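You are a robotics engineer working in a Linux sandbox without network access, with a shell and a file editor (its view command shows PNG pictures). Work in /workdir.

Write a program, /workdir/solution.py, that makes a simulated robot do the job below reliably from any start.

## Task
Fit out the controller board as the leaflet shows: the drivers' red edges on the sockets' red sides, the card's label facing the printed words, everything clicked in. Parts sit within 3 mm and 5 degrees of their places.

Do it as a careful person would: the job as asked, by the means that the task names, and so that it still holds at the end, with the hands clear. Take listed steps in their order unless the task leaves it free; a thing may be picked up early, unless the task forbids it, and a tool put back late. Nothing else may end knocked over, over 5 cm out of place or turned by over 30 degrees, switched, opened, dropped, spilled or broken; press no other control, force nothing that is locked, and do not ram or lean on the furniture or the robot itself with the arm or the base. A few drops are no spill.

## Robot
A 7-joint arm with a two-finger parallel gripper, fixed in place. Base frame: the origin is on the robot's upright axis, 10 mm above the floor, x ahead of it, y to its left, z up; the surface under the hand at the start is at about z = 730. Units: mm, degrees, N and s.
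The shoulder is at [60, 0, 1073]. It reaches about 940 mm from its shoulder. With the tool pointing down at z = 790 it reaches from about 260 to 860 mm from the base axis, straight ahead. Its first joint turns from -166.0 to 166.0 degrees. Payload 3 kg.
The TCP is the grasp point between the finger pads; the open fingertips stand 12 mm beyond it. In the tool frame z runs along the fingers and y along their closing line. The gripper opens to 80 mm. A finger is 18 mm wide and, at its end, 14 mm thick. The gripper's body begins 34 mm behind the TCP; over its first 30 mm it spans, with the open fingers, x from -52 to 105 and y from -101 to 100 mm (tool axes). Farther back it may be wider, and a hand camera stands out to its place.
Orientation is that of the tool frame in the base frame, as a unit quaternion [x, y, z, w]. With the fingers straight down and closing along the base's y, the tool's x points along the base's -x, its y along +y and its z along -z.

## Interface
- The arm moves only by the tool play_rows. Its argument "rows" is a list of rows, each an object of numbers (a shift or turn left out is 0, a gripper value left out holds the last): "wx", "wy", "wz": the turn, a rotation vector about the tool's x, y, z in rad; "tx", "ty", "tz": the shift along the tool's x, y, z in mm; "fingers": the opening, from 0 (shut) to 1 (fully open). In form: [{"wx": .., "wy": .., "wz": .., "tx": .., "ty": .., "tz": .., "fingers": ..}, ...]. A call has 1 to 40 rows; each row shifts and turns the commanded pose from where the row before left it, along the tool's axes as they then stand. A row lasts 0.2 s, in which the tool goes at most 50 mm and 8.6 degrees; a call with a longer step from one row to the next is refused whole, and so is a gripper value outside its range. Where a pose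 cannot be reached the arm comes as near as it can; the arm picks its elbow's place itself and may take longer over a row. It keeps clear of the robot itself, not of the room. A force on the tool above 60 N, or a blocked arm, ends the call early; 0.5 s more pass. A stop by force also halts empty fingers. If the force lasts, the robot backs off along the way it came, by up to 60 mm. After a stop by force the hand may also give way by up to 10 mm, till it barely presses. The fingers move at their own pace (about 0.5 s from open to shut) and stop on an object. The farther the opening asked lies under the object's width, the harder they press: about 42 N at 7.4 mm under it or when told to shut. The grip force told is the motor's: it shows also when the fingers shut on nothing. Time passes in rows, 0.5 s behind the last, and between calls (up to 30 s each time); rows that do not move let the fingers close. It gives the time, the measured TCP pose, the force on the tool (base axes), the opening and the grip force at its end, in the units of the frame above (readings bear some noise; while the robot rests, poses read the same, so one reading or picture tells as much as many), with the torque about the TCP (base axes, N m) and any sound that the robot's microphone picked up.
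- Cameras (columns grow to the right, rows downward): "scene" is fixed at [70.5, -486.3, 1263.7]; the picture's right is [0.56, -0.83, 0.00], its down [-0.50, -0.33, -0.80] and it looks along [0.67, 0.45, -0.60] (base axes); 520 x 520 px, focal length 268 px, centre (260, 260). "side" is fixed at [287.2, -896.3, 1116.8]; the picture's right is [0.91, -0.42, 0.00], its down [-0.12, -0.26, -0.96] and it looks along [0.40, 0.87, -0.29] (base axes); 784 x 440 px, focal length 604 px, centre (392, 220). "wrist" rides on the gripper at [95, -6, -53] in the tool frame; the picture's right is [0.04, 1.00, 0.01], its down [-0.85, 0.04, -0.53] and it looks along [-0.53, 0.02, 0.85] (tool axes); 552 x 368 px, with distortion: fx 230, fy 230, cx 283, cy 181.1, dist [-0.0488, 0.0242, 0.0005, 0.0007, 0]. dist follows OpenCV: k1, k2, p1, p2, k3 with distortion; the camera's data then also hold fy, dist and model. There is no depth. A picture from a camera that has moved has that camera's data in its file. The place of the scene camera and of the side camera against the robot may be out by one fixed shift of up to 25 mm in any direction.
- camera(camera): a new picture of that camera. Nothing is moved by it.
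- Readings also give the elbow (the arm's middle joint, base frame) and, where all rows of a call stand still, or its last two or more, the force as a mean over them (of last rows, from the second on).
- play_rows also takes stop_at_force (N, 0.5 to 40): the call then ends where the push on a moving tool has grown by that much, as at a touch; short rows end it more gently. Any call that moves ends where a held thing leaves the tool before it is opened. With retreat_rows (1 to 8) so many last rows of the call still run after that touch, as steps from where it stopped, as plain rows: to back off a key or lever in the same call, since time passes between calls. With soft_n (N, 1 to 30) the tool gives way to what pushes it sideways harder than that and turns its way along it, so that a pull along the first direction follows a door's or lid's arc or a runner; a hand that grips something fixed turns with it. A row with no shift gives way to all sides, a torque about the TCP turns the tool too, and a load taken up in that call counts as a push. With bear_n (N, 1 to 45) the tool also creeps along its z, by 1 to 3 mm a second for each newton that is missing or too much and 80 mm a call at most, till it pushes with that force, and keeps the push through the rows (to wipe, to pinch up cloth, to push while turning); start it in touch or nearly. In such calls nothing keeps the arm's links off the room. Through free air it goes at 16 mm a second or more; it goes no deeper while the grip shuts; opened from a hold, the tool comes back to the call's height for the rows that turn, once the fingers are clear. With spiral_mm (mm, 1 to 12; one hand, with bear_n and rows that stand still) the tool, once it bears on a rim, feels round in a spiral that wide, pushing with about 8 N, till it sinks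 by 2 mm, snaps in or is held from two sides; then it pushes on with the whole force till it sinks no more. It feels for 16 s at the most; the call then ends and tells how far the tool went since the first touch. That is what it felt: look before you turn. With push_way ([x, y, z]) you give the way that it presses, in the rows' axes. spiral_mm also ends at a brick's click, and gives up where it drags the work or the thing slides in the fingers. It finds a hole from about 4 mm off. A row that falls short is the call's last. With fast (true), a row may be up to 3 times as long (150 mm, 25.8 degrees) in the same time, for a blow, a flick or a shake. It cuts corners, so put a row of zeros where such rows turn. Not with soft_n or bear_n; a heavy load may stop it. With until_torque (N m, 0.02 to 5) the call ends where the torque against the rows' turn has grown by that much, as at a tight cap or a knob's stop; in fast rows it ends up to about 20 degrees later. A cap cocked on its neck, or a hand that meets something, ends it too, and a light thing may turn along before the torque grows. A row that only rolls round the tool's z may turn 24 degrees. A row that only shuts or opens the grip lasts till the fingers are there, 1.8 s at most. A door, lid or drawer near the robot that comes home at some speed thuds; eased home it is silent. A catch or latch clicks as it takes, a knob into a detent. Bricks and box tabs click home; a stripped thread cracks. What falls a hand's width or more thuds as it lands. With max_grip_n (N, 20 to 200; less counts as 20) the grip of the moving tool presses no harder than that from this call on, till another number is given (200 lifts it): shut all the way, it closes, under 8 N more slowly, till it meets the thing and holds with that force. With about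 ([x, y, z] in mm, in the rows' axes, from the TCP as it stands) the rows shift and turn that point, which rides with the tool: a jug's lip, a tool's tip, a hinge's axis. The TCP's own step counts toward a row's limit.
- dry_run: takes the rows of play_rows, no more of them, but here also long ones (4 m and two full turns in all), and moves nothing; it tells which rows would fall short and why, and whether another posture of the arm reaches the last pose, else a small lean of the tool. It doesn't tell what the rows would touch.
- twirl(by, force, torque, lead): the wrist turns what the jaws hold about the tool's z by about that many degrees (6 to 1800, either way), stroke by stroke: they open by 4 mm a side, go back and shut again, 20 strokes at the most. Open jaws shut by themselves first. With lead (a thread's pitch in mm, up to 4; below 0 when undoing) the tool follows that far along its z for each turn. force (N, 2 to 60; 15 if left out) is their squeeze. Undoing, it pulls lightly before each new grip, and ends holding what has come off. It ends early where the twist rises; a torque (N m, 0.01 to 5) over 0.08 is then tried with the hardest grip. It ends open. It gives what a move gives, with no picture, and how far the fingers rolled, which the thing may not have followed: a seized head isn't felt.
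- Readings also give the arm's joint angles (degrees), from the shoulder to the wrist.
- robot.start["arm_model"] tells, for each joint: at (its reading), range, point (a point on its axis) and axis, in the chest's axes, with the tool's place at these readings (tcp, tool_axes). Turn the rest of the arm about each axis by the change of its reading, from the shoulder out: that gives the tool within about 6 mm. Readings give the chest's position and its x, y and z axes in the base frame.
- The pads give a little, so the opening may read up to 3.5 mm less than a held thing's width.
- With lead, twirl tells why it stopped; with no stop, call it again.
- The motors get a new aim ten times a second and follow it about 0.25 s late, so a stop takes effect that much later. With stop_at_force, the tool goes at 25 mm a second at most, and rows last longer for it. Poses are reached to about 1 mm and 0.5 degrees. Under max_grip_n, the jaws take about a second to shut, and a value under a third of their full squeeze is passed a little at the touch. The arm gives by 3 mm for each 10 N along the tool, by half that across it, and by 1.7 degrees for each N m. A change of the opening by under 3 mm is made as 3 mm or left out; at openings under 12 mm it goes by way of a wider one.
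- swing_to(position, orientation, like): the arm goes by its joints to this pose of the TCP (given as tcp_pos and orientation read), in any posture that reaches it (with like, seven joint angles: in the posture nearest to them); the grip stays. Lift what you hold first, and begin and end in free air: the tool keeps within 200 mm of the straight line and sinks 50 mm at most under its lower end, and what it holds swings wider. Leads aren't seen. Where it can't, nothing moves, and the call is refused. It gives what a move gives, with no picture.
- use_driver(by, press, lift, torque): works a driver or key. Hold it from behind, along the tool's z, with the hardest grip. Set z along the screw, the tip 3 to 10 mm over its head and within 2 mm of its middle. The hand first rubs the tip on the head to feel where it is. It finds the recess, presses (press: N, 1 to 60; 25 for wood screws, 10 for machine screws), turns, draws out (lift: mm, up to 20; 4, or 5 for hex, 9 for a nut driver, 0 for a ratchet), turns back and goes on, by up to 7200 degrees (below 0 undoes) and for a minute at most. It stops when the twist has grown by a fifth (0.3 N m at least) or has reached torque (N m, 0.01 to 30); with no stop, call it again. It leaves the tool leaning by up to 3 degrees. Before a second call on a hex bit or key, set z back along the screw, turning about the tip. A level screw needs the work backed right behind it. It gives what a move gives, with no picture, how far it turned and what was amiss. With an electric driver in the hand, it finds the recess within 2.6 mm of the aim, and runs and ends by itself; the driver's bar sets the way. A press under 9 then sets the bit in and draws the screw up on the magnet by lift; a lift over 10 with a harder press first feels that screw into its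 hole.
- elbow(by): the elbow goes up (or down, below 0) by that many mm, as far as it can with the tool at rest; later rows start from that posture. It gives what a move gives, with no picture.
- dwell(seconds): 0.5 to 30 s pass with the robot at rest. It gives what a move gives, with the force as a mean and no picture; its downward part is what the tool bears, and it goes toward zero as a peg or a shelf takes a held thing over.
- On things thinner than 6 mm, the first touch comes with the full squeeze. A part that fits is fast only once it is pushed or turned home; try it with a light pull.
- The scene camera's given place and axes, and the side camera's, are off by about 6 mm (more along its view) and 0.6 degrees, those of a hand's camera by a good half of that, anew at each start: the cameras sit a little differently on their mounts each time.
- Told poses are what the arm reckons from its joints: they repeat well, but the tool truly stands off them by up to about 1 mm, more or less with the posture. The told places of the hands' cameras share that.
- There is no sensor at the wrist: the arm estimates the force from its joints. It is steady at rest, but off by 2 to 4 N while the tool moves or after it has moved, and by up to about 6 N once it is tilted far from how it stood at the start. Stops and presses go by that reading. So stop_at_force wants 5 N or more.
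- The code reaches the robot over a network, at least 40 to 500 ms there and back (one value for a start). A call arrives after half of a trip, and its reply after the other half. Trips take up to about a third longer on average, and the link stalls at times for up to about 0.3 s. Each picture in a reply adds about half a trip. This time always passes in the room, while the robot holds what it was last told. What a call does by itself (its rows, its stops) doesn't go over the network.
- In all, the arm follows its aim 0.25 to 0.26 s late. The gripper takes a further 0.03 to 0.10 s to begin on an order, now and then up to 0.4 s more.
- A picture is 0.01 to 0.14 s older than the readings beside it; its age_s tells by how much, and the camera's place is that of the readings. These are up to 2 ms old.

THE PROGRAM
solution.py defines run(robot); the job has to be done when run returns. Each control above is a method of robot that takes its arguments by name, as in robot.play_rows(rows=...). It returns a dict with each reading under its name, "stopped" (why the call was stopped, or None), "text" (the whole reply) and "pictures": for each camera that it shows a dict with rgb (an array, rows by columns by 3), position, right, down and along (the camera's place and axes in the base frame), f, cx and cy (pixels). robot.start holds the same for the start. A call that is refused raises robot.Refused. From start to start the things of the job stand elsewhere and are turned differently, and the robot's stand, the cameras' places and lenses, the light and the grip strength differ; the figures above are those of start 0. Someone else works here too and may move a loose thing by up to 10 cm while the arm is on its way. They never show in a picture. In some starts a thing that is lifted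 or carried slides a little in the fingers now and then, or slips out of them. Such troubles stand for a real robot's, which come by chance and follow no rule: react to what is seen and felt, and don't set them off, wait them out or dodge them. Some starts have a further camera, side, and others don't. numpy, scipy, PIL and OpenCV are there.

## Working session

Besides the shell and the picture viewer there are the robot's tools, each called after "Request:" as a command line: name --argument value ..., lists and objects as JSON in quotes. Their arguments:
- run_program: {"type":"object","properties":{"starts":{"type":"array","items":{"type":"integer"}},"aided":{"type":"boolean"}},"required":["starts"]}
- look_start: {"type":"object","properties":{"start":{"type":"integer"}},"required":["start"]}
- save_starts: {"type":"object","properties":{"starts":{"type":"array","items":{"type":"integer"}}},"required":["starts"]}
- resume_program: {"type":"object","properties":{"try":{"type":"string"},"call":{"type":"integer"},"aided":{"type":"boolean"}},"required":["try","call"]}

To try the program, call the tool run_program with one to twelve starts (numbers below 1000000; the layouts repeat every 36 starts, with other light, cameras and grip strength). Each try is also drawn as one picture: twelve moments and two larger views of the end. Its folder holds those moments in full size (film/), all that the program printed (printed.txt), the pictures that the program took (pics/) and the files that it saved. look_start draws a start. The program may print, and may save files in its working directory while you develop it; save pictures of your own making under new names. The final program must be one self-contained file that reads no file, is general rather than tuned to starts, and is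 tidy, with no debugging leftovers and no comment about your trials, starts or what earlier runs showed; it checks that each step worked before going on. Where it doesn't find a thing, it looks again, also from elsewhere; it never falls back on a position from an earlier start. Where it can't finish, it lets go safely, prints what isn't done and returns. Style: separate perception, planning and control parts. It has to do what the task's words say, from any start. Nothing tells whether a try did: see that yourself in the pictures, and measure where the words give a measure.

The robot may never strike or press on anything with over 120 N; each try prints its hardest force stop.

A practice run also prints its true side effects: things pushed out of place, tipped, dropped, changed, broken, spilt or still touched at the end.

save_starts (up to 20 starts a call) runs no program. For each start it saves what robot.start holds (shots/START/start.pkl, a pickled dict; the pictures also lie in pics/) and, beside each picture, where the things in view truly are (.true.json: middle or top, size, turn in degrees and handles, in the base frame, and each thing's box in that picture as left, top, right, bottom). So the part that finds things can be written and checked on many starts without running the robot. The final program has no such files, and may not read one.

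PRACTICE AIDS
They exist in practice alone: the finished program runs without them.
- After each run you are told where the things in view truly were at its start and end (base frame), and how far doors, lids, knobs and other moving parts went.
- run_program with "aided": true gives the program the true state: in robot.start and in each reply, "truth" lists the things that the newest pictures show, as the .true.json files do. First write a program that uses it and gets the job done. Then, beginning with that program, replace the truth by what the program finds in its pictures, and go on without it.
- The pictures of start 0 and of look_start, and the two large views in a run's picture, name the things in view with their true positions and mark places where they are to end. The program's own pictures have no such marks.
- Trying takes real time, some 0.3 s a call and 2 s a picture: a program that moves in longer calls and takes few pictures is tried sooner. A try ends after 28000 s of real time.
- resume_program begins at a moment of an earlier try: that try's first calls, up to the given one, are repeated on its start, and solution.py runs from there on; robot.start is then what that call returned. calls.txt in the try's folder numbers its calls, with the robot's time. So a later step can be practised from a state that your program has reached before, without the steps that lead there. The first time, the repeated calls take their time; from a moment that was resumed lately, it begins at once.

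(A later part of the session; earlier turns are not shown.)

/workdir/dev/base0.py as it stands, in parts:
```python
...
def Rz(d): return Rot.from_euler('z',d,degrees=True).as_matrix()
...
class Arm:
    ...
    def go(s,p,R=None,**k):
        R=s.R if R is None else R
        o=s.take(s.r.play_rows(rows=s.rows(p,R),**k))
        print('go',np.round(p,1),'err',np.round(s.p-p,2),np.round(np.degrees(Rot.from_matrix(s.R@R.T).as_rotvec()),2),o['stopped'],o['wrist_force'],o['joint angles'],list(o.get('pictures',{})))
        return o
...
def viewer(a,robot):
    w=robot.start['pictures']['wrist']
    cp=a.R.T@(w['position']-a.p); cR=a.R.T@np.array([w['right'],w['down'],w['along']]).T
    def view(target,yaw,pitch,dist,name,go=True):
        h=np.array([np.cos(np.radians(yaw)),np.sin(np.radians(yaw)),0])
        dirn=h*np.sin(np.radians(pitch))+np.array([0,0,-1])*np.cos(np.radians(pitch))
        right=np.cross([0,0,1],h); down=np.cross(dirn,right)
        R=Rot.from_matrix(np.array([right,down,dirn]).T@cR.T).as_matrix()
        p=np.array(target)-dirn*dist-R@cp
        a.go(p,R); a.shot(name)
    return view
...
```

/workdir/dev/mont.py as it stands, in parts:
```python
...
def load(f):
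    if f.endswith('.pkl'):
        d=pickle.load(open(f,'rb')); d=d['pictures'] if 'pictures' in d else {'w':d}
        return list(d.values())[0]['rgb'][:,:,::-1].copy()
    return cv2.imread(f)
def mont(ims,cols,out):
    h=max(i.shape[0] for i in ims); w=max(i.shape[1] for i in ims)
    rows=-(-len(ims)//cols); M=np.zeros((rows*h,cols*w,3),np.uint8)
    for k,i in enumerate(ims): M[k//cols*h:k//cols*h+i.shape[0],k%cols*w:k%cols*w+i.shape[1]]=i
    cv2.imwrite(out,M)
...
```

View /tmp/a.png

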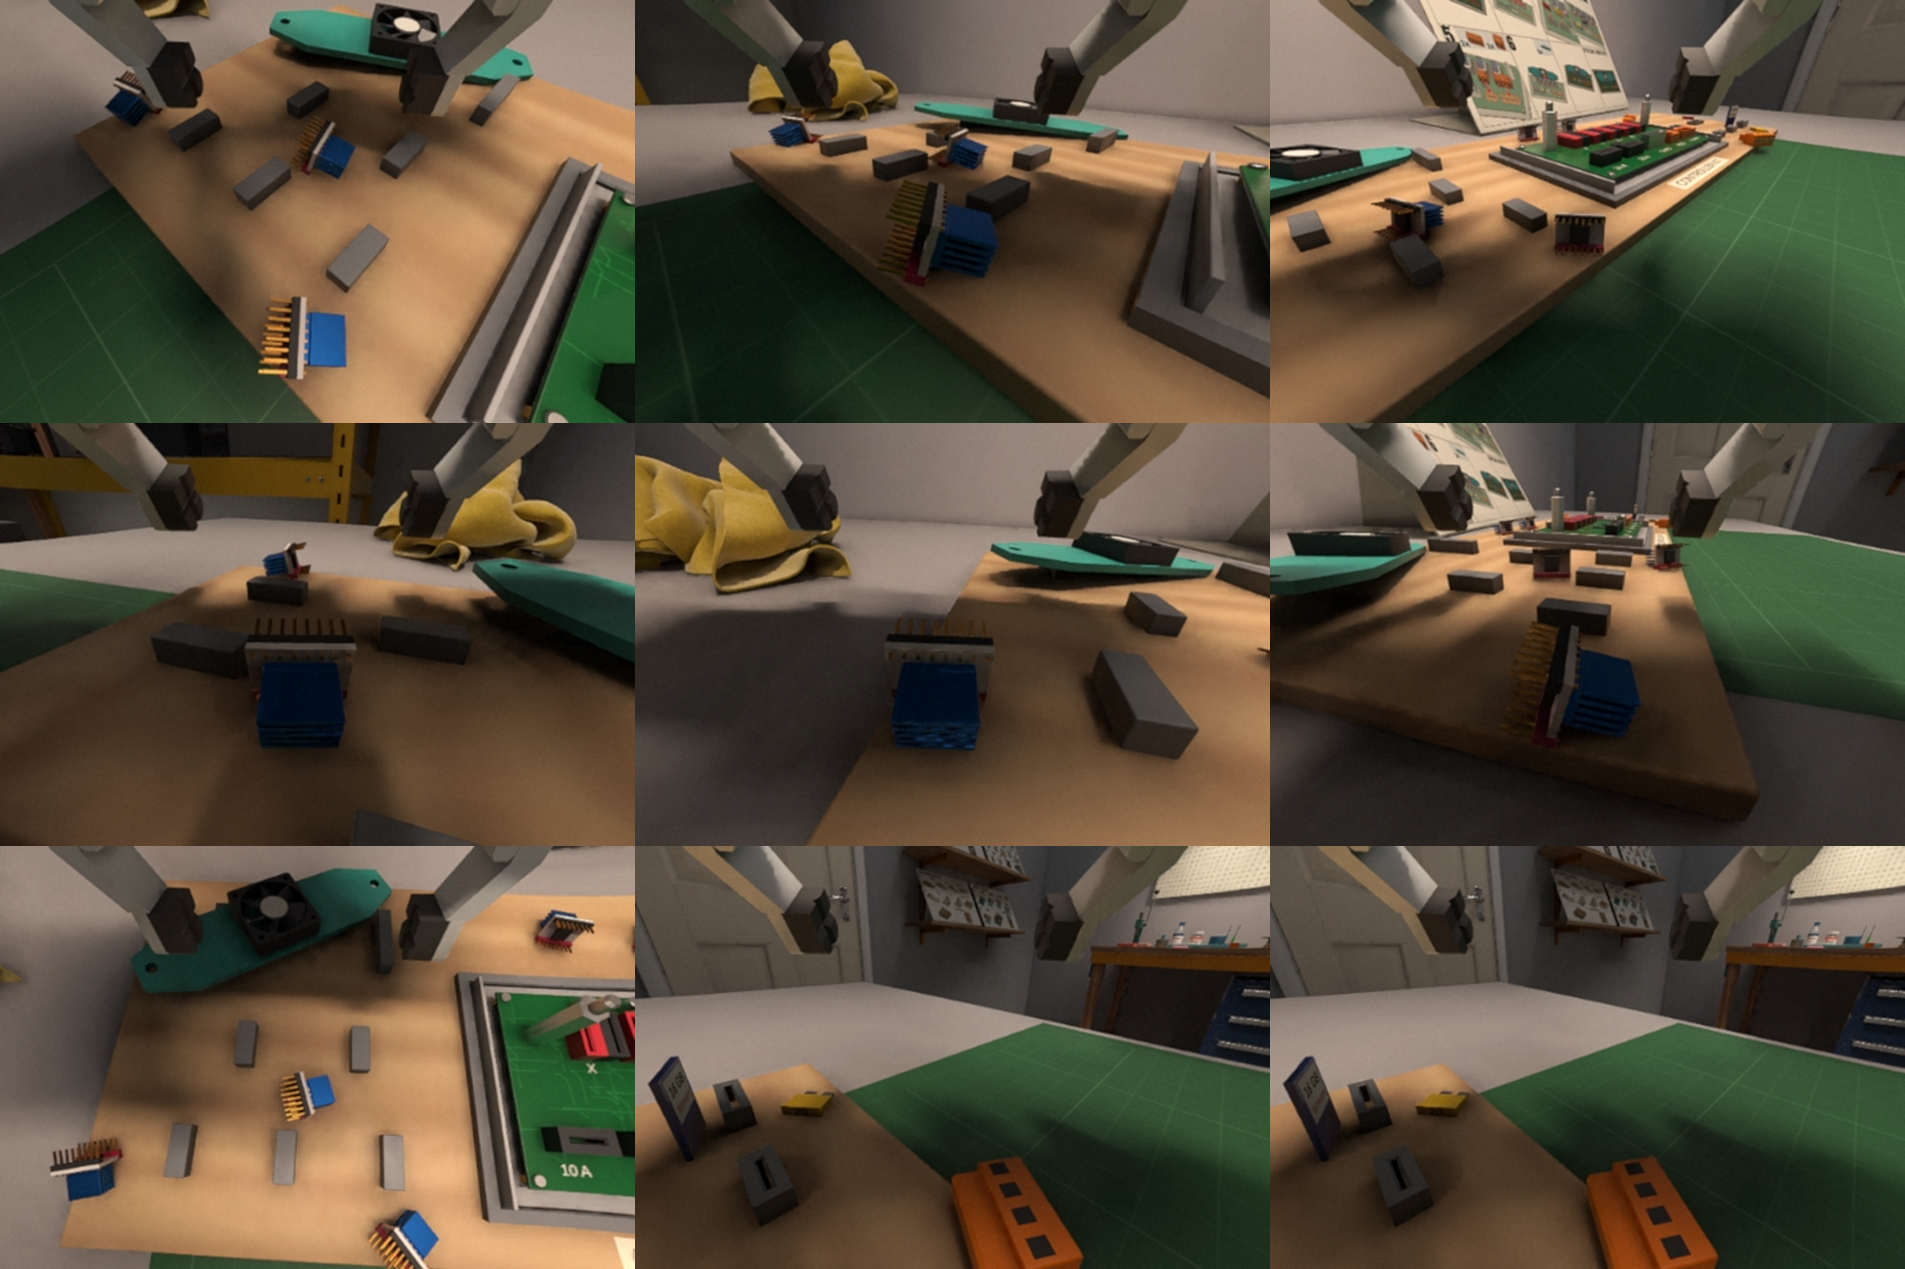

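View /tmp/b.png

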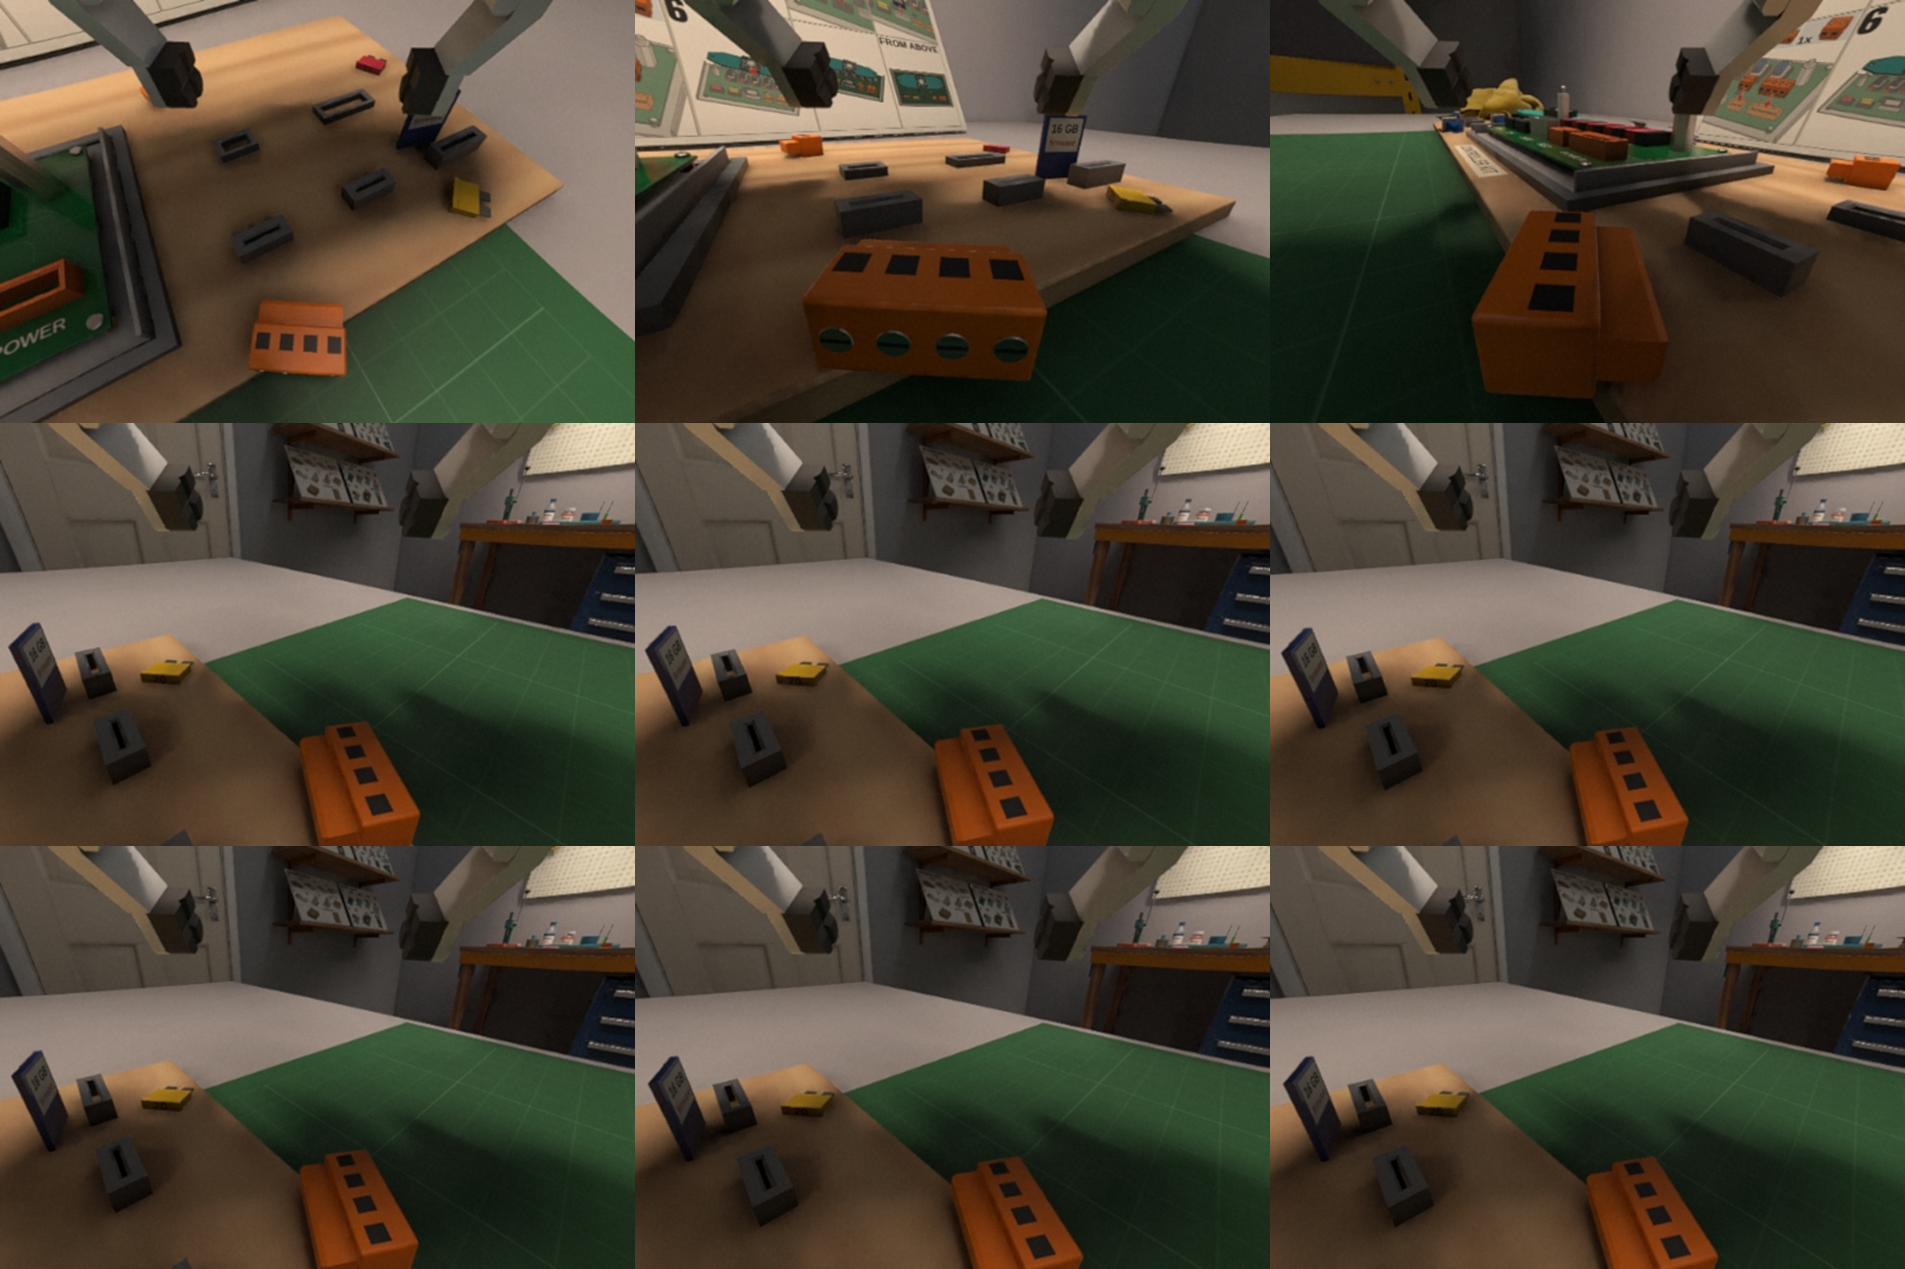

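View /tmp/c.png

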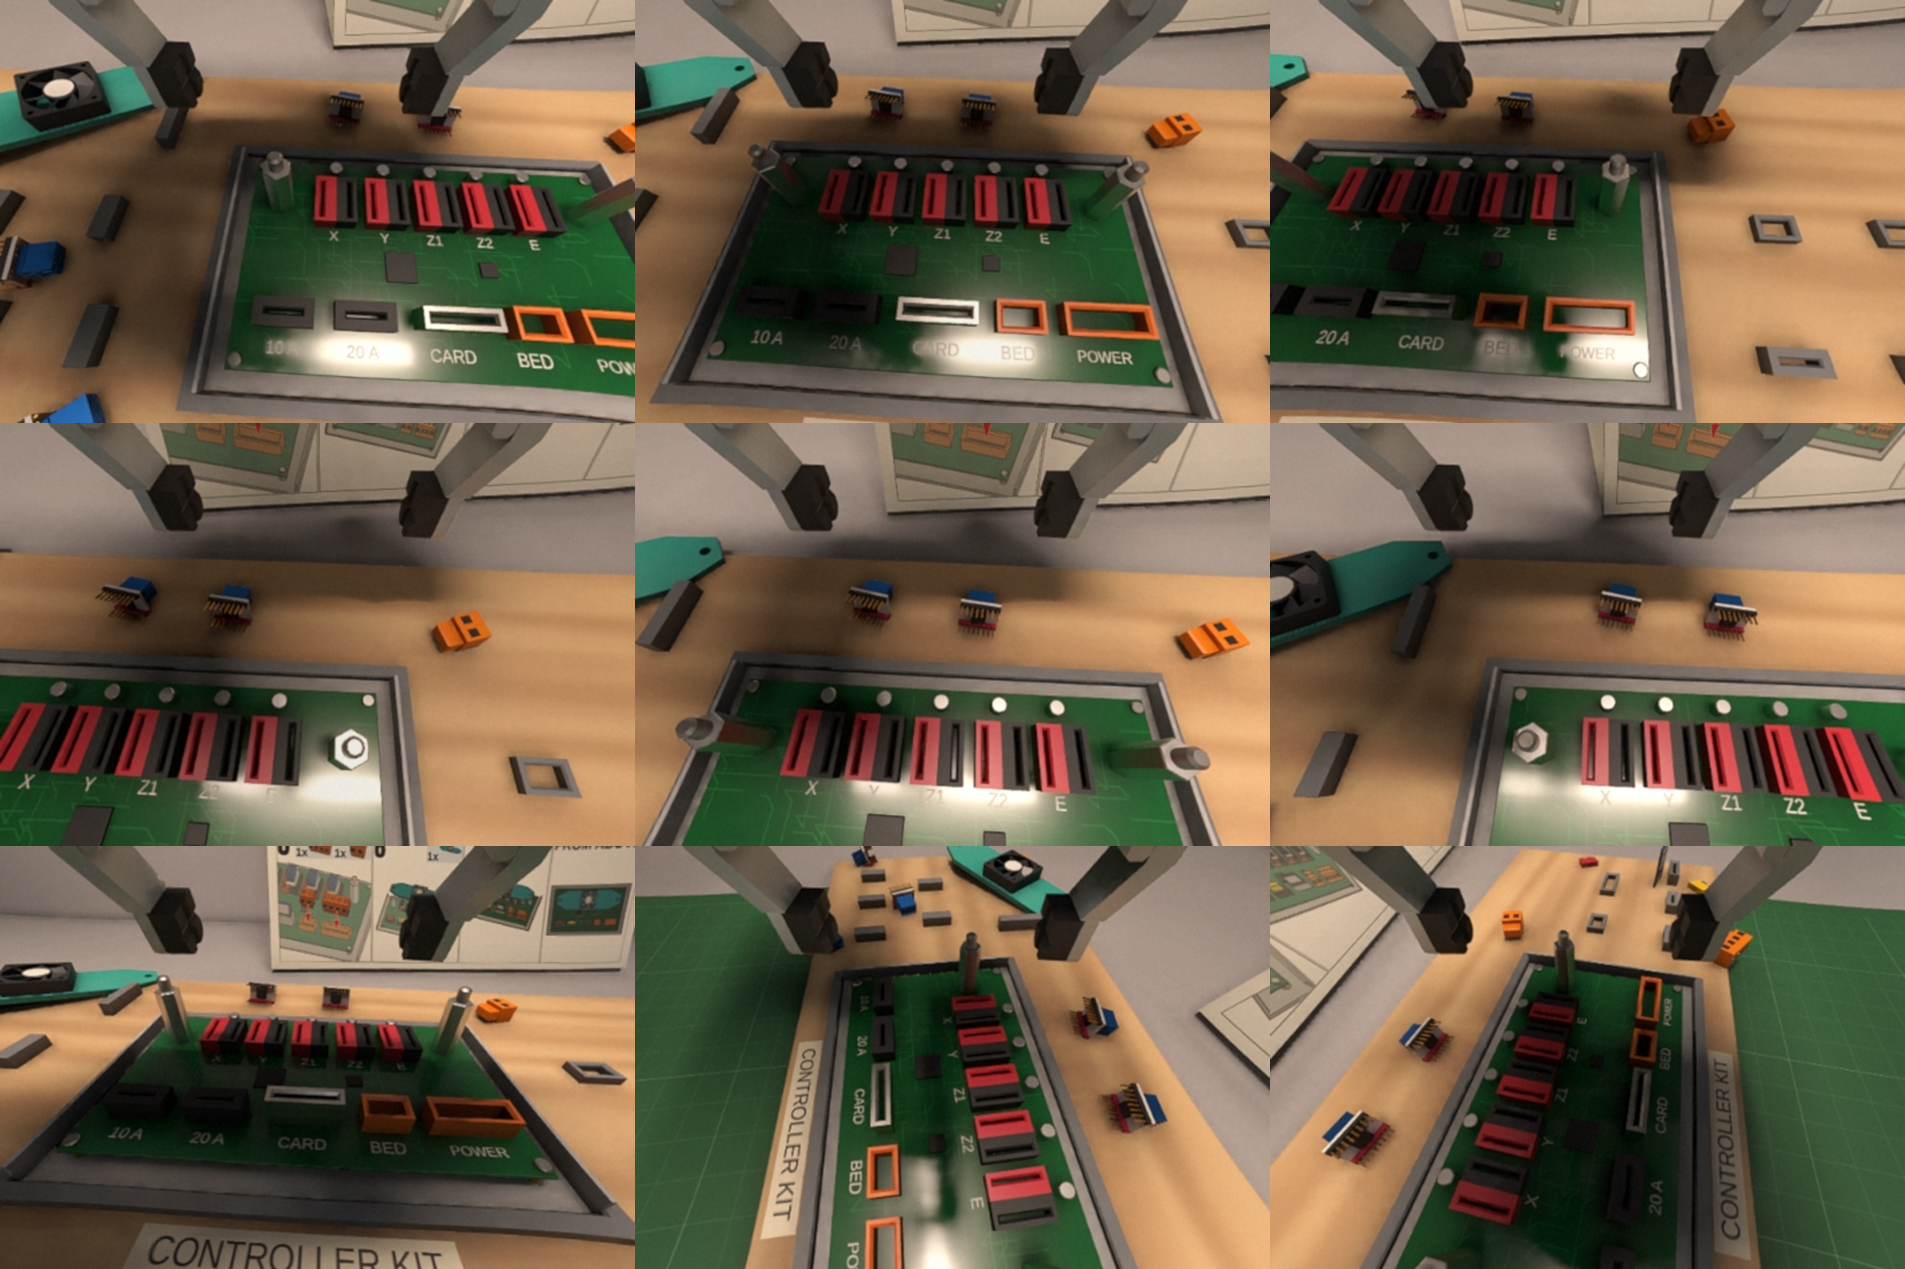

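```bash
cd /workdir; cat > /tmp/a.py <<'E'
import pickle,numpy as np,cv2,sys
sys.path.insert(0,'dev')
from base0 import *
B=Rz(-84); c=np.array([620,-116,739.])
def ortho(f,z,x0,x1,y0,y1,k):
    w=pickle.load(open(f,'rb'))['pictures']['wrist']
    X,Y=np.meshgrid(np.arange(x0,x1,1/k),np.arange(y1,y0,-1/k))
    P=np.stack([X,Y,0*X+z],-1)*0.994@B.T+c
    q=(P-w['position'])@np.array([w['right'],w['down'],w['along']]).T
    uv=cv2.projectPoints(q.reshape(-1,3),np.zeros(3),np.zeros(3),np.array([[w['f'],0,w['cx']],[0,w['fy'],w['cy']],[0,0,1]]),w['dist'])[0].reshape(*X.shape,2).astype(np.float32)
    im=cv2.remap(w['rgb'][:,:,::-1],uv[...,0],uv[...,1],cv2.INTER_CUBIC)
    im=((im/255.)**0.7*255).astype(np.uint8)
    for x in range(x0,x1,10):
        cv2.putText(im,str(x),(int((x-x0)*k)-8,12),0,0.35,(255,255,0))
        for y in range(y0,y1,10): cv2.circle(im,(int((x-x0)*k),int((y1-y)*k)),1,(255,255,0),-1)
    for y in range(y0,y1,10): cv2.putText(im,str(y),(0,int((y1-y)*k)),0,0.35,(255,255,0))
    return im
R='runs/007_start0/'
a=ortho(R+'b0.pkl',18,-110,110,-70,70,7)
b=ortho('runs/004_start0/left.pkl',7,-310,-90,-90,140,3.5)
d=ortho('runs/004_start0/right.pkl',7,90,310,-90,140,3.5)
cv2.imwrite('/tmp/a.png',np.vstack([a[:,:1540],np.hstack([b[:,:770],d[:,:770]])]))
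E
python3 /tmp/a.py
```

```text
(no output)
```

View /tmp/a.png

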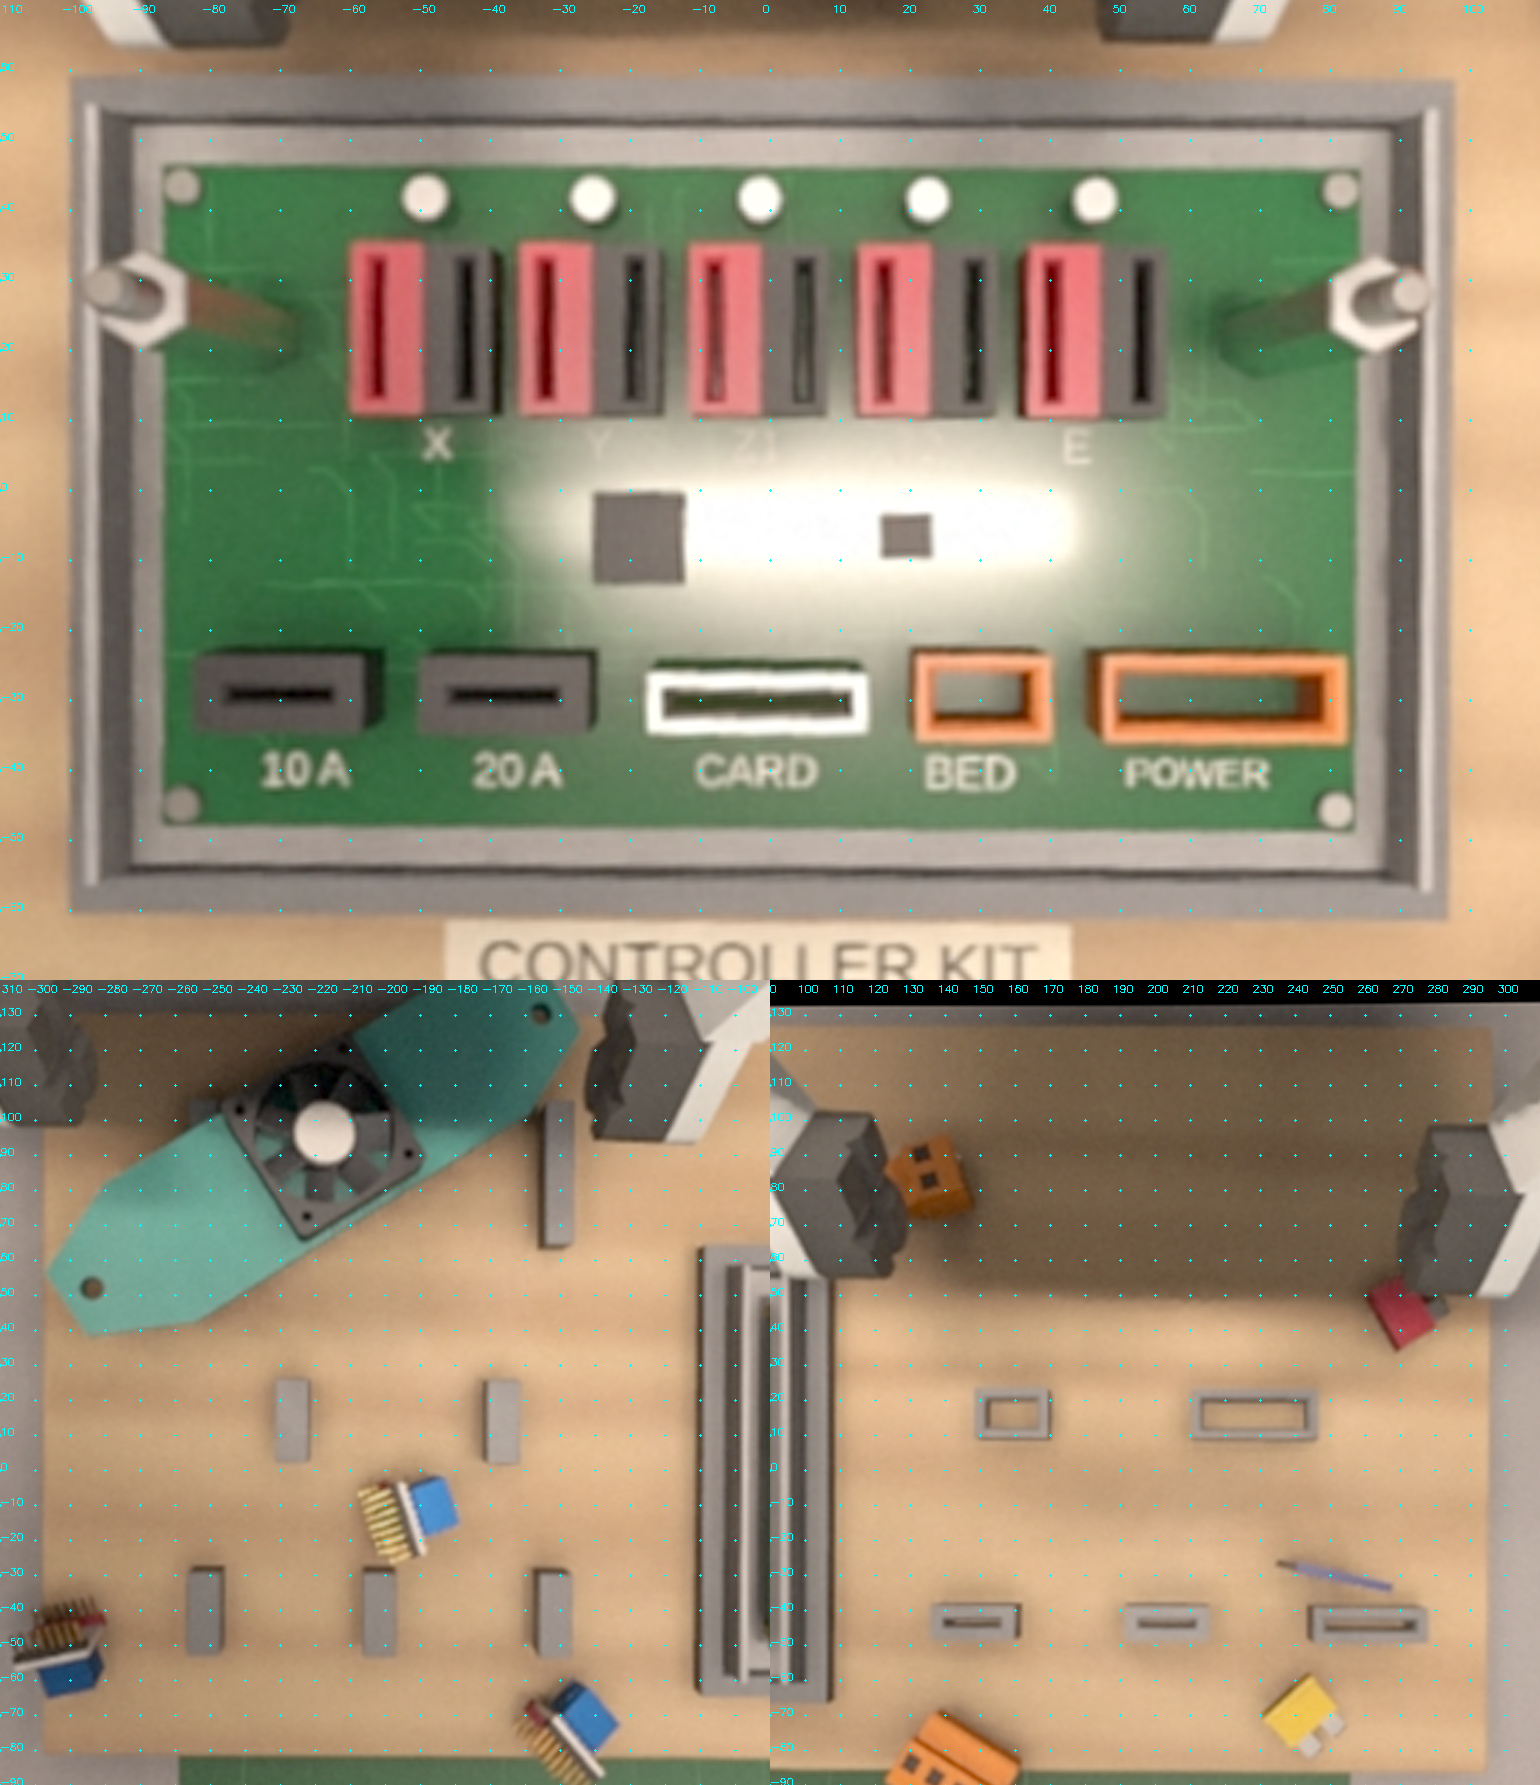

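```bash
mkdir -p /workdir/src; cd /workdir; cat > src/00_head.py <<'E'
"""Fit out the printer controller board: five drivers, two fuses, the card, two plugs, the fan.

The file has five parts: geometry, the kit's drawings, perception, planning and control.
Lengths are mm, angles degrees; poses are 4 x 4 matrices in the base frame unless named otherwise.
"""
import itertools

import cv2
import numpy as np
from scipy import ndimage
from scipy.spatial.transform import Rotation

# ======================================================================================
# Geometry
# ======================================================================================

EX, EY, EZ = np.eye(3)


def unit(v):
    v = np.asarray(v, float)
    return v / np.maximum(np.linalg.norm(v, axis=-1, keepdims=True), 1e-12)


def pose(rot=None, at=(0, 0, 0)):
    T = np.eye(4)
    if rot is not None:
        T[:3, :3] = rot
    T[:3, 3] = at
    return T


def shift(*at):
    return pose(at=at if len(at) == 3 else at[0])


def turn(axis, degrees):
    return pose(cv2.Rodrigues(unit(axis) * np.radians(degrees))[0])


def twist(step):
    """The pose of a small step: three shifts and a rotation vector (rad)."""
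    return pose(cv2.Rodrigues(np.array(step[3:6], float))[0], step[:3])


def inverse(T):
    return pose(T[:3, :3].T, -T[:3, :3].T @ T[:3, 3])


def apply(T, points):
    return np.asarray(points, float) @ T[:3, :3].T + T[:3, 3]


def rotvec(rot):
    return Rotation.from_matrix(rot[:3, :3]).as_rotvec()


def gap(A, B):
    """Distance and angle between two poses."""
    cos = (np.trace(A[:3, :3].T @ B[:3, :3]) - 1) / 2
    return np.linalg.norm(A[:3, 3] - B[:3, 3]), np.degrees(np.arccos(np.clip(cos, -1, 1)))


def angle(a, b):
    return np.degrees(np.arccos(np.clip(unit(a) @ unit(b), -1, 1)))


def heading(v):
    return np.degrees(np.arctan2(v[1], v[0]))


def wrap(degrees):
    return (degrees + 180) % 360 - 180


def box(size, z, x=0.0, y=0.0):
    """An axis-parallel box as [low corner, high corner], from its footprint and its z range."""
    return np.array([[x - size[0] / 2, y - size[1] / 2, z[0]], [x + size[0] / 2, y + size[1] / 2, z[1]]], float)


def corners(b):
    return np.array(list(itertools.product(*np.transpose(b))))


def blocked(origins, ways, boxes, shrink=0.08):
    """Which rays run into one of the boxes."""
    hit = np.zeros(np.broadcast_shapes(np.shape(origins), np.shape(ways))[:-1], bool)
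    slope = 1 / np.where(np.abs(ways) < 1e-9, 1e-9, ways)
    for low, high in boxes:
        a, b = (low + shrink - origins) * slope, (high - shrink - origins) * slope
        hit |= np.maximum(a, b).min(-1) > np.maximum(np.minimum(a, b).max(-1), 0)
    return hit


def box_distance(points, boxes):
    """Signed distance of each point to the nearest of the boxes."""
    boxes = np.asarray(boxes)
    d = np.abs(points[..., None, :] - boxes.mean(1)) - (boxes[:, 1] - boxes[:, 0]) / 2
    return (np.linalg.norm(np.maximum(d, 0), axis=-1) + np.minimum(d.max(-1), 0)).min(-1)


def loop(points):
    points = np.asarray(points, float)
    return list(zip(points, np.roll(points, -1, 0)))


def rim(size, z, x=0.0, y=0.0):
    return loop([(x + a * size[0] / 2, y + b * size[1] / 2, z) for a, b in ((-1, -1), (1, -1), (1, 1), (-1, 1))])


def circle(radius, z, x=0.0, y=0.0, sides=12):
    a = np.arange(sides) * 2 * np.pi / sides
    radius = radius / np.cos(np.pi / sides)
    return loop(np.c_[x + radius * np.cos(a), y + radius * np.sin(a), np.full(sides, z)])


def box_lines(b):
    return [(p, q) for p, q in itertools.combinations(corners(b), 2) if np.sum(p != q) == 1]

E
cat > dev/geo.py <<'E'
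exec(open('/workdir/src/00_head.py').read())
import pickle,glob
np.set_printoptions(precision=2,suppress=True,linewidth=200)
class V:
    def __init__(s,f):
        d=pickle.load(open(f,'rb')); w=d['pictures']['wrist']; s.w=w; s.name=f; s.truth=d.get('truth')
        s.rgb=w['rgb']; s.told=pose(Rotation.from_matrix(np.array([w['right'],w['down'],w['along']]).T).as_matrix(),w['position'])
        s.img=cv2.GaussianBlur(s.rgb.astype(np.float32),(0,0),0.6)
        s.tool=pose(d['arm'][1],d['arm'][0])
    def proj(s,q,df=0):
        w=s.w; k1,k2,p1,p2,k3=w['dist']; z=np.maximum(q[...,2],1e-3); x=q[...,0]/z; y=q[...,1]/z; r=np.minimum(x*x+y*y,4); g=1+k1*r+k2*r*r
        return np.stack([w['f']*(1+df)*(x*g+2*p1*x*y+p2*(r+2*x*x))+w['cx'],w['fy']*(1+df)*(y*g+p1*(r+2*y*y)+2*p2*x*y)+w['cy']],-1)
FING=[box((24,20),(-10,14),0,s*47) for s in(-1,1)]+[box((26,30),(-40,-8),0,s*53) for s in(-1,1)]+[box((60,204),(-100,-32))]
def samples(lines,step,counts=None):
    P=[];D=[];cs=[]
    for i,(a,b) in enumerate(lines):
        L=np.linalg.norm(b-a); n=counts[i] if counts else max(1,int((L-1.5)/step)) if L>0.9 else 0
        cs.append(n)
        for t in (np.arange(n)+1)/(n+1): P.append(a+t*(b-a)); D.append((b-a)/L)
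    return np.array(P),np.array(D),cs
def measure(v,uv,nrm,R):
    ts=np.arange(-R-1,R+1.01,0.5); tan=nrm[:,::-1]*[1,-1]
    pr=0
    for o in(-1,0,1):
        m=(uv[:,None]+ts[None,:,None]*nrm[:,None]+o*tan[:,None]).astype(np.float32)
        pr=pr+cv2.remap(v.img,m[...,0],m[...,1],cv2.INTER_CUBIC,borderMode=cv2.BORDER_REPLICATE)/3
    g=np.linalg.norm(pr[:,2:]-pr[:,:-2],axis=-1); t=ts[2:-2]
    a,b,c=g[:,:-2],g[:,1:-1],g[:,2:]
    sc=np.where((b>=a)&(b>c),b*np.exp(-(t/R)**2*1.5),0); k=sc.argmax(1); i=np.arange(len(k))
    a,b,c=a[i,k],b[i,k],c[i,k]
    return t[k]+0.25*(a-c)/np.minimum(a-2*b+c,-1e-6),np.where(sc[i,k]>0,b,0)
def fit(model,par,free,views,Rs=(5,4,3,2,2,1.5,1.5),step=1.5,pv=(0.25,0.0008),verbose=True):
    """model(par)-> lines, boxes, T ; par includes m0..m5 mount, df; per-view offsets"""
    par=dict(par)
    for i in range(len(views)):
        for j in range(6): par.setdefault(f'v{i}_{j}',0.)
    def cam(p,i): return views[i].told@twist([p[f'm{j}']*(1 if j<3 else .01) for j in range(6)])@twist([p[f'v{i}_{j}']*(1 if j<3 else .01) for j in range(6)])
    names=list(free)+([f'v{i}_{j}' for i in range(len(views)) for j in range(6)] if pv else [])
    for R in Rs:
        lines,boxes,T=model(par); P,D,cs=samples(lines,step); obs=[]
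        for i,v in enumerate(views):
            C=cam(par,i); M=inverse(C)@T; e=inverse(M)[:3,3]; q=apply(M,P)
            uv=v.proj(q,par['df']); d=v.proj(apply(M,P+0.1*D),par['df'])-uv
            Pt=apply(inverse(v.tool)@T,P); et=(inverse(v.tool)@C)[:3,3]
            ok=~blocked(P,e-P,boxes)&~blocked(Pt,et-Pt,FING)&(q[:,2]>15)&(uv>6).all(1)&(uv<[545,361]).all(1)&(np.hypot(q[:,0],q[:,1])<1.7*q[:,2])
            idx=np.flatnonzero(ok)
            if len(idx)<3: obs.append(None); continue
            t=unit(d[idx]); n=t[:,::-1]*[1,-1]; u=uv[idx]
            dd=u[None]-u[:,None]; dn=np.abs((dd*n[:,None]).sum(-1)); dt=np.abs((dd*t[:,None]).sum(-1))
            crowd=((dn>0.5)&(dn<2.6)&(dt<2.5)&(np.abs(t@t.T)>0.95)).any(1)
            off,g=measure(v,u,n,R); w=np.clip((g-2)/10,0,1)*np.where(crowd,0.15,1)
            obs.append((idx,n,u+off[:,None]*n,w))
        def res(p,only=None,cache=None):
            if cache is None:
                l,_,T=model(p); Pw=apply(T,samples(l,step,cs)[0])
            else: Pw=cache
            return np.concatenate([((views[i].proj(apply(inverse(cam(p,i)),Pw[o[0]]),p['df'])-o[2])*o[1]).sum(1) for i,o in enumerate(obs) if o]),Pw
        r,Pw=res(par); w0=np.concatenate([o[3] for o in obs if o]); r=np.where(w0>0,r,0); r0=res(par)[0]
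        J=np.array([(res({**par,k:par[k]+1e-4},cache=Pw if k[0]=='v' and '_' in k else None)[0]-r0)/1e-4 for k in names]).T
        pri=np.array([0.02]*len(free)+([1/pv[0]]*3+[0.01/pv[1]]*3)*len(views) if pv else [0.02]*len(free))**2; x0=np.array([0]*len(free)+[par[k] for k in names[len(free):]])
        dx=np.zeros(len(names))
        for it in range(6):
            e=r+J@dx; w=w0/(1+(e/(0.2*R))**2)
            dx=-np.linalg.solve(J.T@(J*w[:,None])+np.diag(pri+0.3),J.T@(w*r)+pri*x0)
        for k,d in zip(names,dx): par[k]+=d
    if verbose:
        print('n',(w0>0.5).sum(),'med',np.median(np.abs(e[w0>0.5])))
        print(' '.join(f'{k}={par[k]:.3f}' if k in('s','df') else f'{k}={par[k]:.2f}' for k in free))
        if pv: print('view offs rms',np.array([[par[f'v{i}_{j}'] for j in range(6)] for i in range(len(views))]).std(0))
    Pw=res(par)[1]
    return par,[None if not o else views[i].proj(apply(inverse(cam(par,i)),Pw[o[0]]),par['df']) for i,o in enumerate(obs)]
def draw(views,uvs,out,cols=3,size=600,pad=12):
    from mont import mont
    ims=[]
    for v,uv in zip(views,uvs):
        if uv is None: continue
        lo=np.maximum(uv.min(0)-pad,0).astype(int); hi=np.minimum(uv.max(0)+pad,[552,368]).astype(int); k=size/(hi-lo).max()
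        im=cv2.resize(v.rgb[lo[1]:hi[1],lo[0]:hi[0],::-1],None,fx=k,fy=k,interpolation=cv2.INTER_CUBIC); im=((im/255.)**0.65*255).astype(np.uint8)
        for p in (uv-lo+0.5)*k-0.5: cv2.circle(im,(int(p[0]*16),int(p[1]*16)),14,(255,255,0),-1,cv2.LINE_AA,4)
        ims.append(im[::-1,::-1])
    mont(ims,cols,out)
E
cat > dev/fit_board.py <<'E'
from geo import *
R='../runs/007_start0/'
views=[V(R+f'b{i}.pkl') for i in range(10)]+[V(R+n+'.pkl') for n in 'l0 r0 p0 d0 d2 d1 p1'.split()]+[V('../runs/004_start0/'+n+'.pkl') for n in 'left right board0 board1'.split()]
par=dict(x=620,y=-116,z=739,yaw=-84,s=0.994,df=0,**{f'm{j}':0. for j in range(6)},
 pcbw=180,pcbd=100,pz=9.6,sy=23,sw=20.3,sd=24.6,sz=18,slx=6.35,slw=2.2,sld=20.6,pitch=24,
 fy=-29,f1=-68.5,f2=-36.5,fw=24,fd=10,fz=18.5,fsw=15,fsd=2,cx=0,cw=30.5,cd=8.4,cz=19.5,csw=26,csd=4,
 bx=32.5,bw=19,bd=12.6,bz=18.5,wall=2,px=66,pw=34,postx=73,posty=23,postz=39,pinz=47,pinr=2.3,
 c1x=-18,c1y=-6,c1=13.5,c2x=22,c2=7,chz=11,kw=600,kd=220,ky=23.5,kz=-9,nw=217,nd=131,nz=5,
 r1x=-202,r1y=-40,rp=49.5,r2x=-197,r2y=14,rq=60,rw=9,rd=23,rz=7,lx=-202,lp=100,ly=85,lw=8,ld=40,lz=10,
 h1=151,h2=206,h3=263,hy=-42,hw=23,hd=9,hz=7,hsw=15.5,hsd=2.2,gw=32,gd=9,gz=9,gsw=26,gsd=3.5,j1=162,j2=231,jy=17,jw=20.5,jW=35.5,jd=14,jz=4,jwall=2.5)
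def model(p):
    g=type('o',(),p); B=[];L=[]
    def solid(b): B.append(b); L.extend(box_lines(b))
    L+=rim((g.pcbw,g.pcbd),g.pz); B.append(box((g.pcbw,g.pcbd),(0,g.pz)))
    for i in range(-2,3):
        x=i*g.pitch; solid(box((g.sw,g.sd),(g.pz,g.sz),x,g.sy)); L.append((np.array([x,g.sy-g.sd/2,g.sz]),np.array([x,g.sy+g.sd/2,g.sz])))
        for s in(-1,1): L+=rim((g.slw,g.sld),g.sz,x+s*g.slx,g.sy)
    for x in(g.f1,g.f2): solid(box((g.fw,g.fd),(g.pz,g.fz),x,g.fy)); L+=rim((g.fsw,g.fsd),g.fz,x,g.fy)
    solid(box((g.cw,g.cd),(g.pz,g.cz),g.cx,g.fy)); L+=rim((g.csw,g.csd),g.cz,g.cx,g.fy)
    for x,w in((g.bx,g.bw),(g.px,g.pw)): solid(box((w,g.bd),(g.pz,g.bz),x,g.fy)); L+=rim((w-2*g.wall,g.bd-2*g.wall),g.bz,x,g.fy)
    for s in(-1,1):
        B.append(box((11,11),(g.pz,g.postz),s*g.postx,g.posty)); L+=circle(g.pinr,g.pinz,s*g.postx,g.posty)
        B.append(box((2,116),(0,14),s*99))
    L+=rim((g.c1,g.c1),g.chz,g.c1x,g.c1y)+rim((g.c2,g.c2),g.chz,g.c2x,g.c1y)
    solid(box((g.kw,g.kd),(g.kz,0),0,g.ky)); solid(box((g.nw,g.nd),(0,g.nz)))
    for i in(-1,0,1): solid(box((g.rw,g.rd),(0,g.rz),g.r1x+i*g.rp,g.r1y))
    for i in(-.5,.5): solid(box((g.rw,g.rd),(0,g.rz),g.r2x+i*g.rq,g.r2y)); solid(box((g.lw,g.ld),(0,g.lz),g.lx+i*g.lp,g.ly))
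    for x in(g.h1,g.h2): solid(box((g.hw,g.hd),(0,g.hz),x,g.hy)); L+=rim((g.hsw,g.hsd),g.hz,x,g.hy)
    solid(box((g.gw,g.gd),(0,g.gz),g.h3,g.hy)); L+=rim((g.gsw,g.gsd),g.gz,g.h3,g.hy)
    for x,w in((g.j1,g.jw),(g.j2,g.jW)): solid(box((w,g.jd),(0,g.jz),x,g.jy)); L+=rim((w-2*g.jwall,g.jd-2*g.jwall),g.jz,x,g.jy)
    return [(a*g.s,b*g.s) for a,b in L],[b*g.s for b in B],shift(g.x,g.y,g.z)@turn(EZ,g.yaw)
if __name__=='__main__':
  base=['x','y','z','yaw']+[f'm{j}' for j in range(6)]
  par,uv=fit(model,par,base,views,Rs=(8,6,5,4,3),pv=None,step=2.5)
  dims=[k for k in par if k not in base and k[0]!='v' and k not in('pitch','df')]
  par,uv=fit(model,par,base+dims,views,Rs=(5,4,3,3,2),pv=None,step=2.5)
  par,uv=fit(model,par,base+dims+['df'],views,Rs=(3,2,2,1.5,1.5),step=2.5)
  pickle.dump(par,open('board.pkl','wb'))
  print(np.array([[par[f'v{i}_{j}'] for j in range(6)] for i in range(len(views))]))
  k=[0,7,9,12]; draw([views[i] for i in k],[uv[i] for i in k],'/tmp/a.png',2,950)
E
cd dev; time python3 fit_board.py
```

```text
n 20327 med 0.6151646195323704
x=620.75 y=-115.92 z=739.93 yaw=-84.32 m0=-2.18 m1=2.45 m2=-0.63 m3=0.41 m4=0.37 m5=0.18
n 20796 med 0.27432393486478757
x=620.41 y=-115.77 z=739.77 yaw=-84.39 m0=-2.03 m1=2.10 m2=0.41 m3=0.31 m4=0.29 m5=0.22 s=0.994 pcbw=179.51 pcbd=99.54 pz=9.44 sy=24.07 sw=19.75 sd=24.16 sz=17.91 slx=6.36 slw=2.69 sld=20.43 fy=-27.97 f1=-67.97 f2=-36.03 fw=24.07 fd=11.09 fz=18.43 fsw=16.19 fsd=2.20 cx=-0.01 cw=30.21 cd=8.26 cz=22.76 csw=26.17 csd=4.14 bx=32.01 bw=19.19 bd=12.27 bz=18.28 wall=2.51 px=65.90 pw=33.96 postx=73.91 posty=23.97 postz=39.00 pinz=45.79 pinr=2.96 c1x=-17.90 c1y=-5.87 c1=13.82 c2x=22.16 c2=7.41 chz=10.78 kw=597.42 kd=218.75 ky=23.82 kz=-8.70 nw=213.77 nd=129.95 nz=4.93 r1x=-199.83 r1y=-41.14 rp=49.99 r2x=-194.94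 r2y=14.00 rq=60.02 rw=9.41 rd=23.79 rz=7.62 lx=-199.94 lp=99.88 ly=83.90 lw=7.73 ld=39.63 lz=9.76 h1=149.75 h2=204.68 h3=261.65 hy=-40.97 hw=24.02 hd=10.00 hz=7.78 hsw=16.78 hsd=2.29 gw=31.93 gd=10.05 gz=9.59 gsw=26.14 gsd=3.08 j1=159.90 j2=229.76 jy=17.16 jw=21.22 jW=36.38 jd=10.40 jz=4.74 jwall=-0.05
n 20488 med 0.16729264814511896
x=620.32 y=-115.92 z=739.71 yaw=-84.36 m0=-2.07 m1=2.14 m2=0.62 m3=0.40 m4=0.23 m5=0.18 s=0.994 pcbw=179.60 pcbd=99.68 pz=9.26 sy=24.07 sw=19.79 sd=24.15 sz=17.89 slx=6.36 slw=2.74 sld=20.65 fy=-27.99 f1=-68.01 f2=-36.07 fw=24.11 fd=11.07 fz=18.38 fsw=16.14 fsd=2.23 cx=-0.08 cw=30.24 cd=8.26 cz=22.54 csw=26.13 csd=4.24 bx=31.94 bw=19.17 bd=12.29 bz=18.40 wall=2.53 px=65.92 pw=34.21 postx=73.97 posty=24.02 postz=39.00 pinz=45.76 pinr=2.96 c1x=-17.90 c1y=-5.74 c1=13.74 c2x=21.92 c2=7.49 chz=10.98 kw=597.62 kd=218.59 ky=23.77 kz=-8.45 nw=213.96 nd=129.97 nz=4.85 r1x=-199.88 r1y=-40.93 rp=49.98 r2x=-194.93 r2y=14.00 rq=60.00 rw=9.43 rd=23.70 rz=7.58 lx=-199.67 lp=99.31 ly=83.95 lw=7.83 ld=39.63 lz=9.59 h1=149.87 h2=204.80 h3=261.78 hy=-40.98 hw=24.03 hd=9.99 hz=7.84 hsw=16.79 hsd=2.24 gw=31.97 gd=10.01 gz=9.74 gsw=26.21 gsd=3.08 j1=159.98 j2=229.86 jy=17.15 jw=21.28 jW=36.40 jd=10.35 jz=4.76 jwall=-0.04 df=-0.001
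view offs rms [0.13 0.14 0.15 0.03 0.03 0.05]
[[ 0.09 -0.   -0.04  0.08 -0.02  0.02]
 [-0.04 -0.31  0.1   0.01 -0.01 -0.01]
 [-0.04 -0.17  0.02  0.03 -0.02  0.02]
 [-0.11 -0.03 -0.07  0.   -0.01  0.04]
 [ 0.01 -0.07 -0.08  0.02 -0.02  0.03]
 [ 0.05 -0.01 -0.12  0.02 -0.01  0.02]
 [-0.05  0.11 -0.01 -0.01  0.   -0.01]
 [-0.07 -0.33 -0.22 -0.01 -0.03  0.04]
 [ 0.16 -0.06  0.02 -0.05  0.09  0.01]
 [ 0.    0.08 -0.15 -0.03  0.   -0.07]
 [ 0.09 -0.17 -0.18  0.04  0.01 -0.03]
 [-0.12  0.14 -0.04 -0.   -0.04  0.03]
 [-0.19  0.07 -0.1  -0.06 -0.01 -0.03]
 [-0.19  0.07  0.07  0.01  0.05  0.03]
 [-0.01  0.03  0.14 -0.03  0.03 -0.1 ]
 [-0.2   0.02  0.36 -0.05 -0.01  0.09]
 [-0.07  0.08  0.15 -0.03 -0.03 -0.1 ]
 [ 0.04  0.03 -0.1   0.03 -0.03 -0.02]
 [ 0.18  0.15  0.18  0.03  0.07  0.03]
 [ 0.29  0.2   0.29  0.02  0.01 -0.02]
 [ 0.15  0.2  -0.21 -0.04 -0.03  0.02]]
real	1m0.641s
user	1m25.120s
sys	0m2.585s
```

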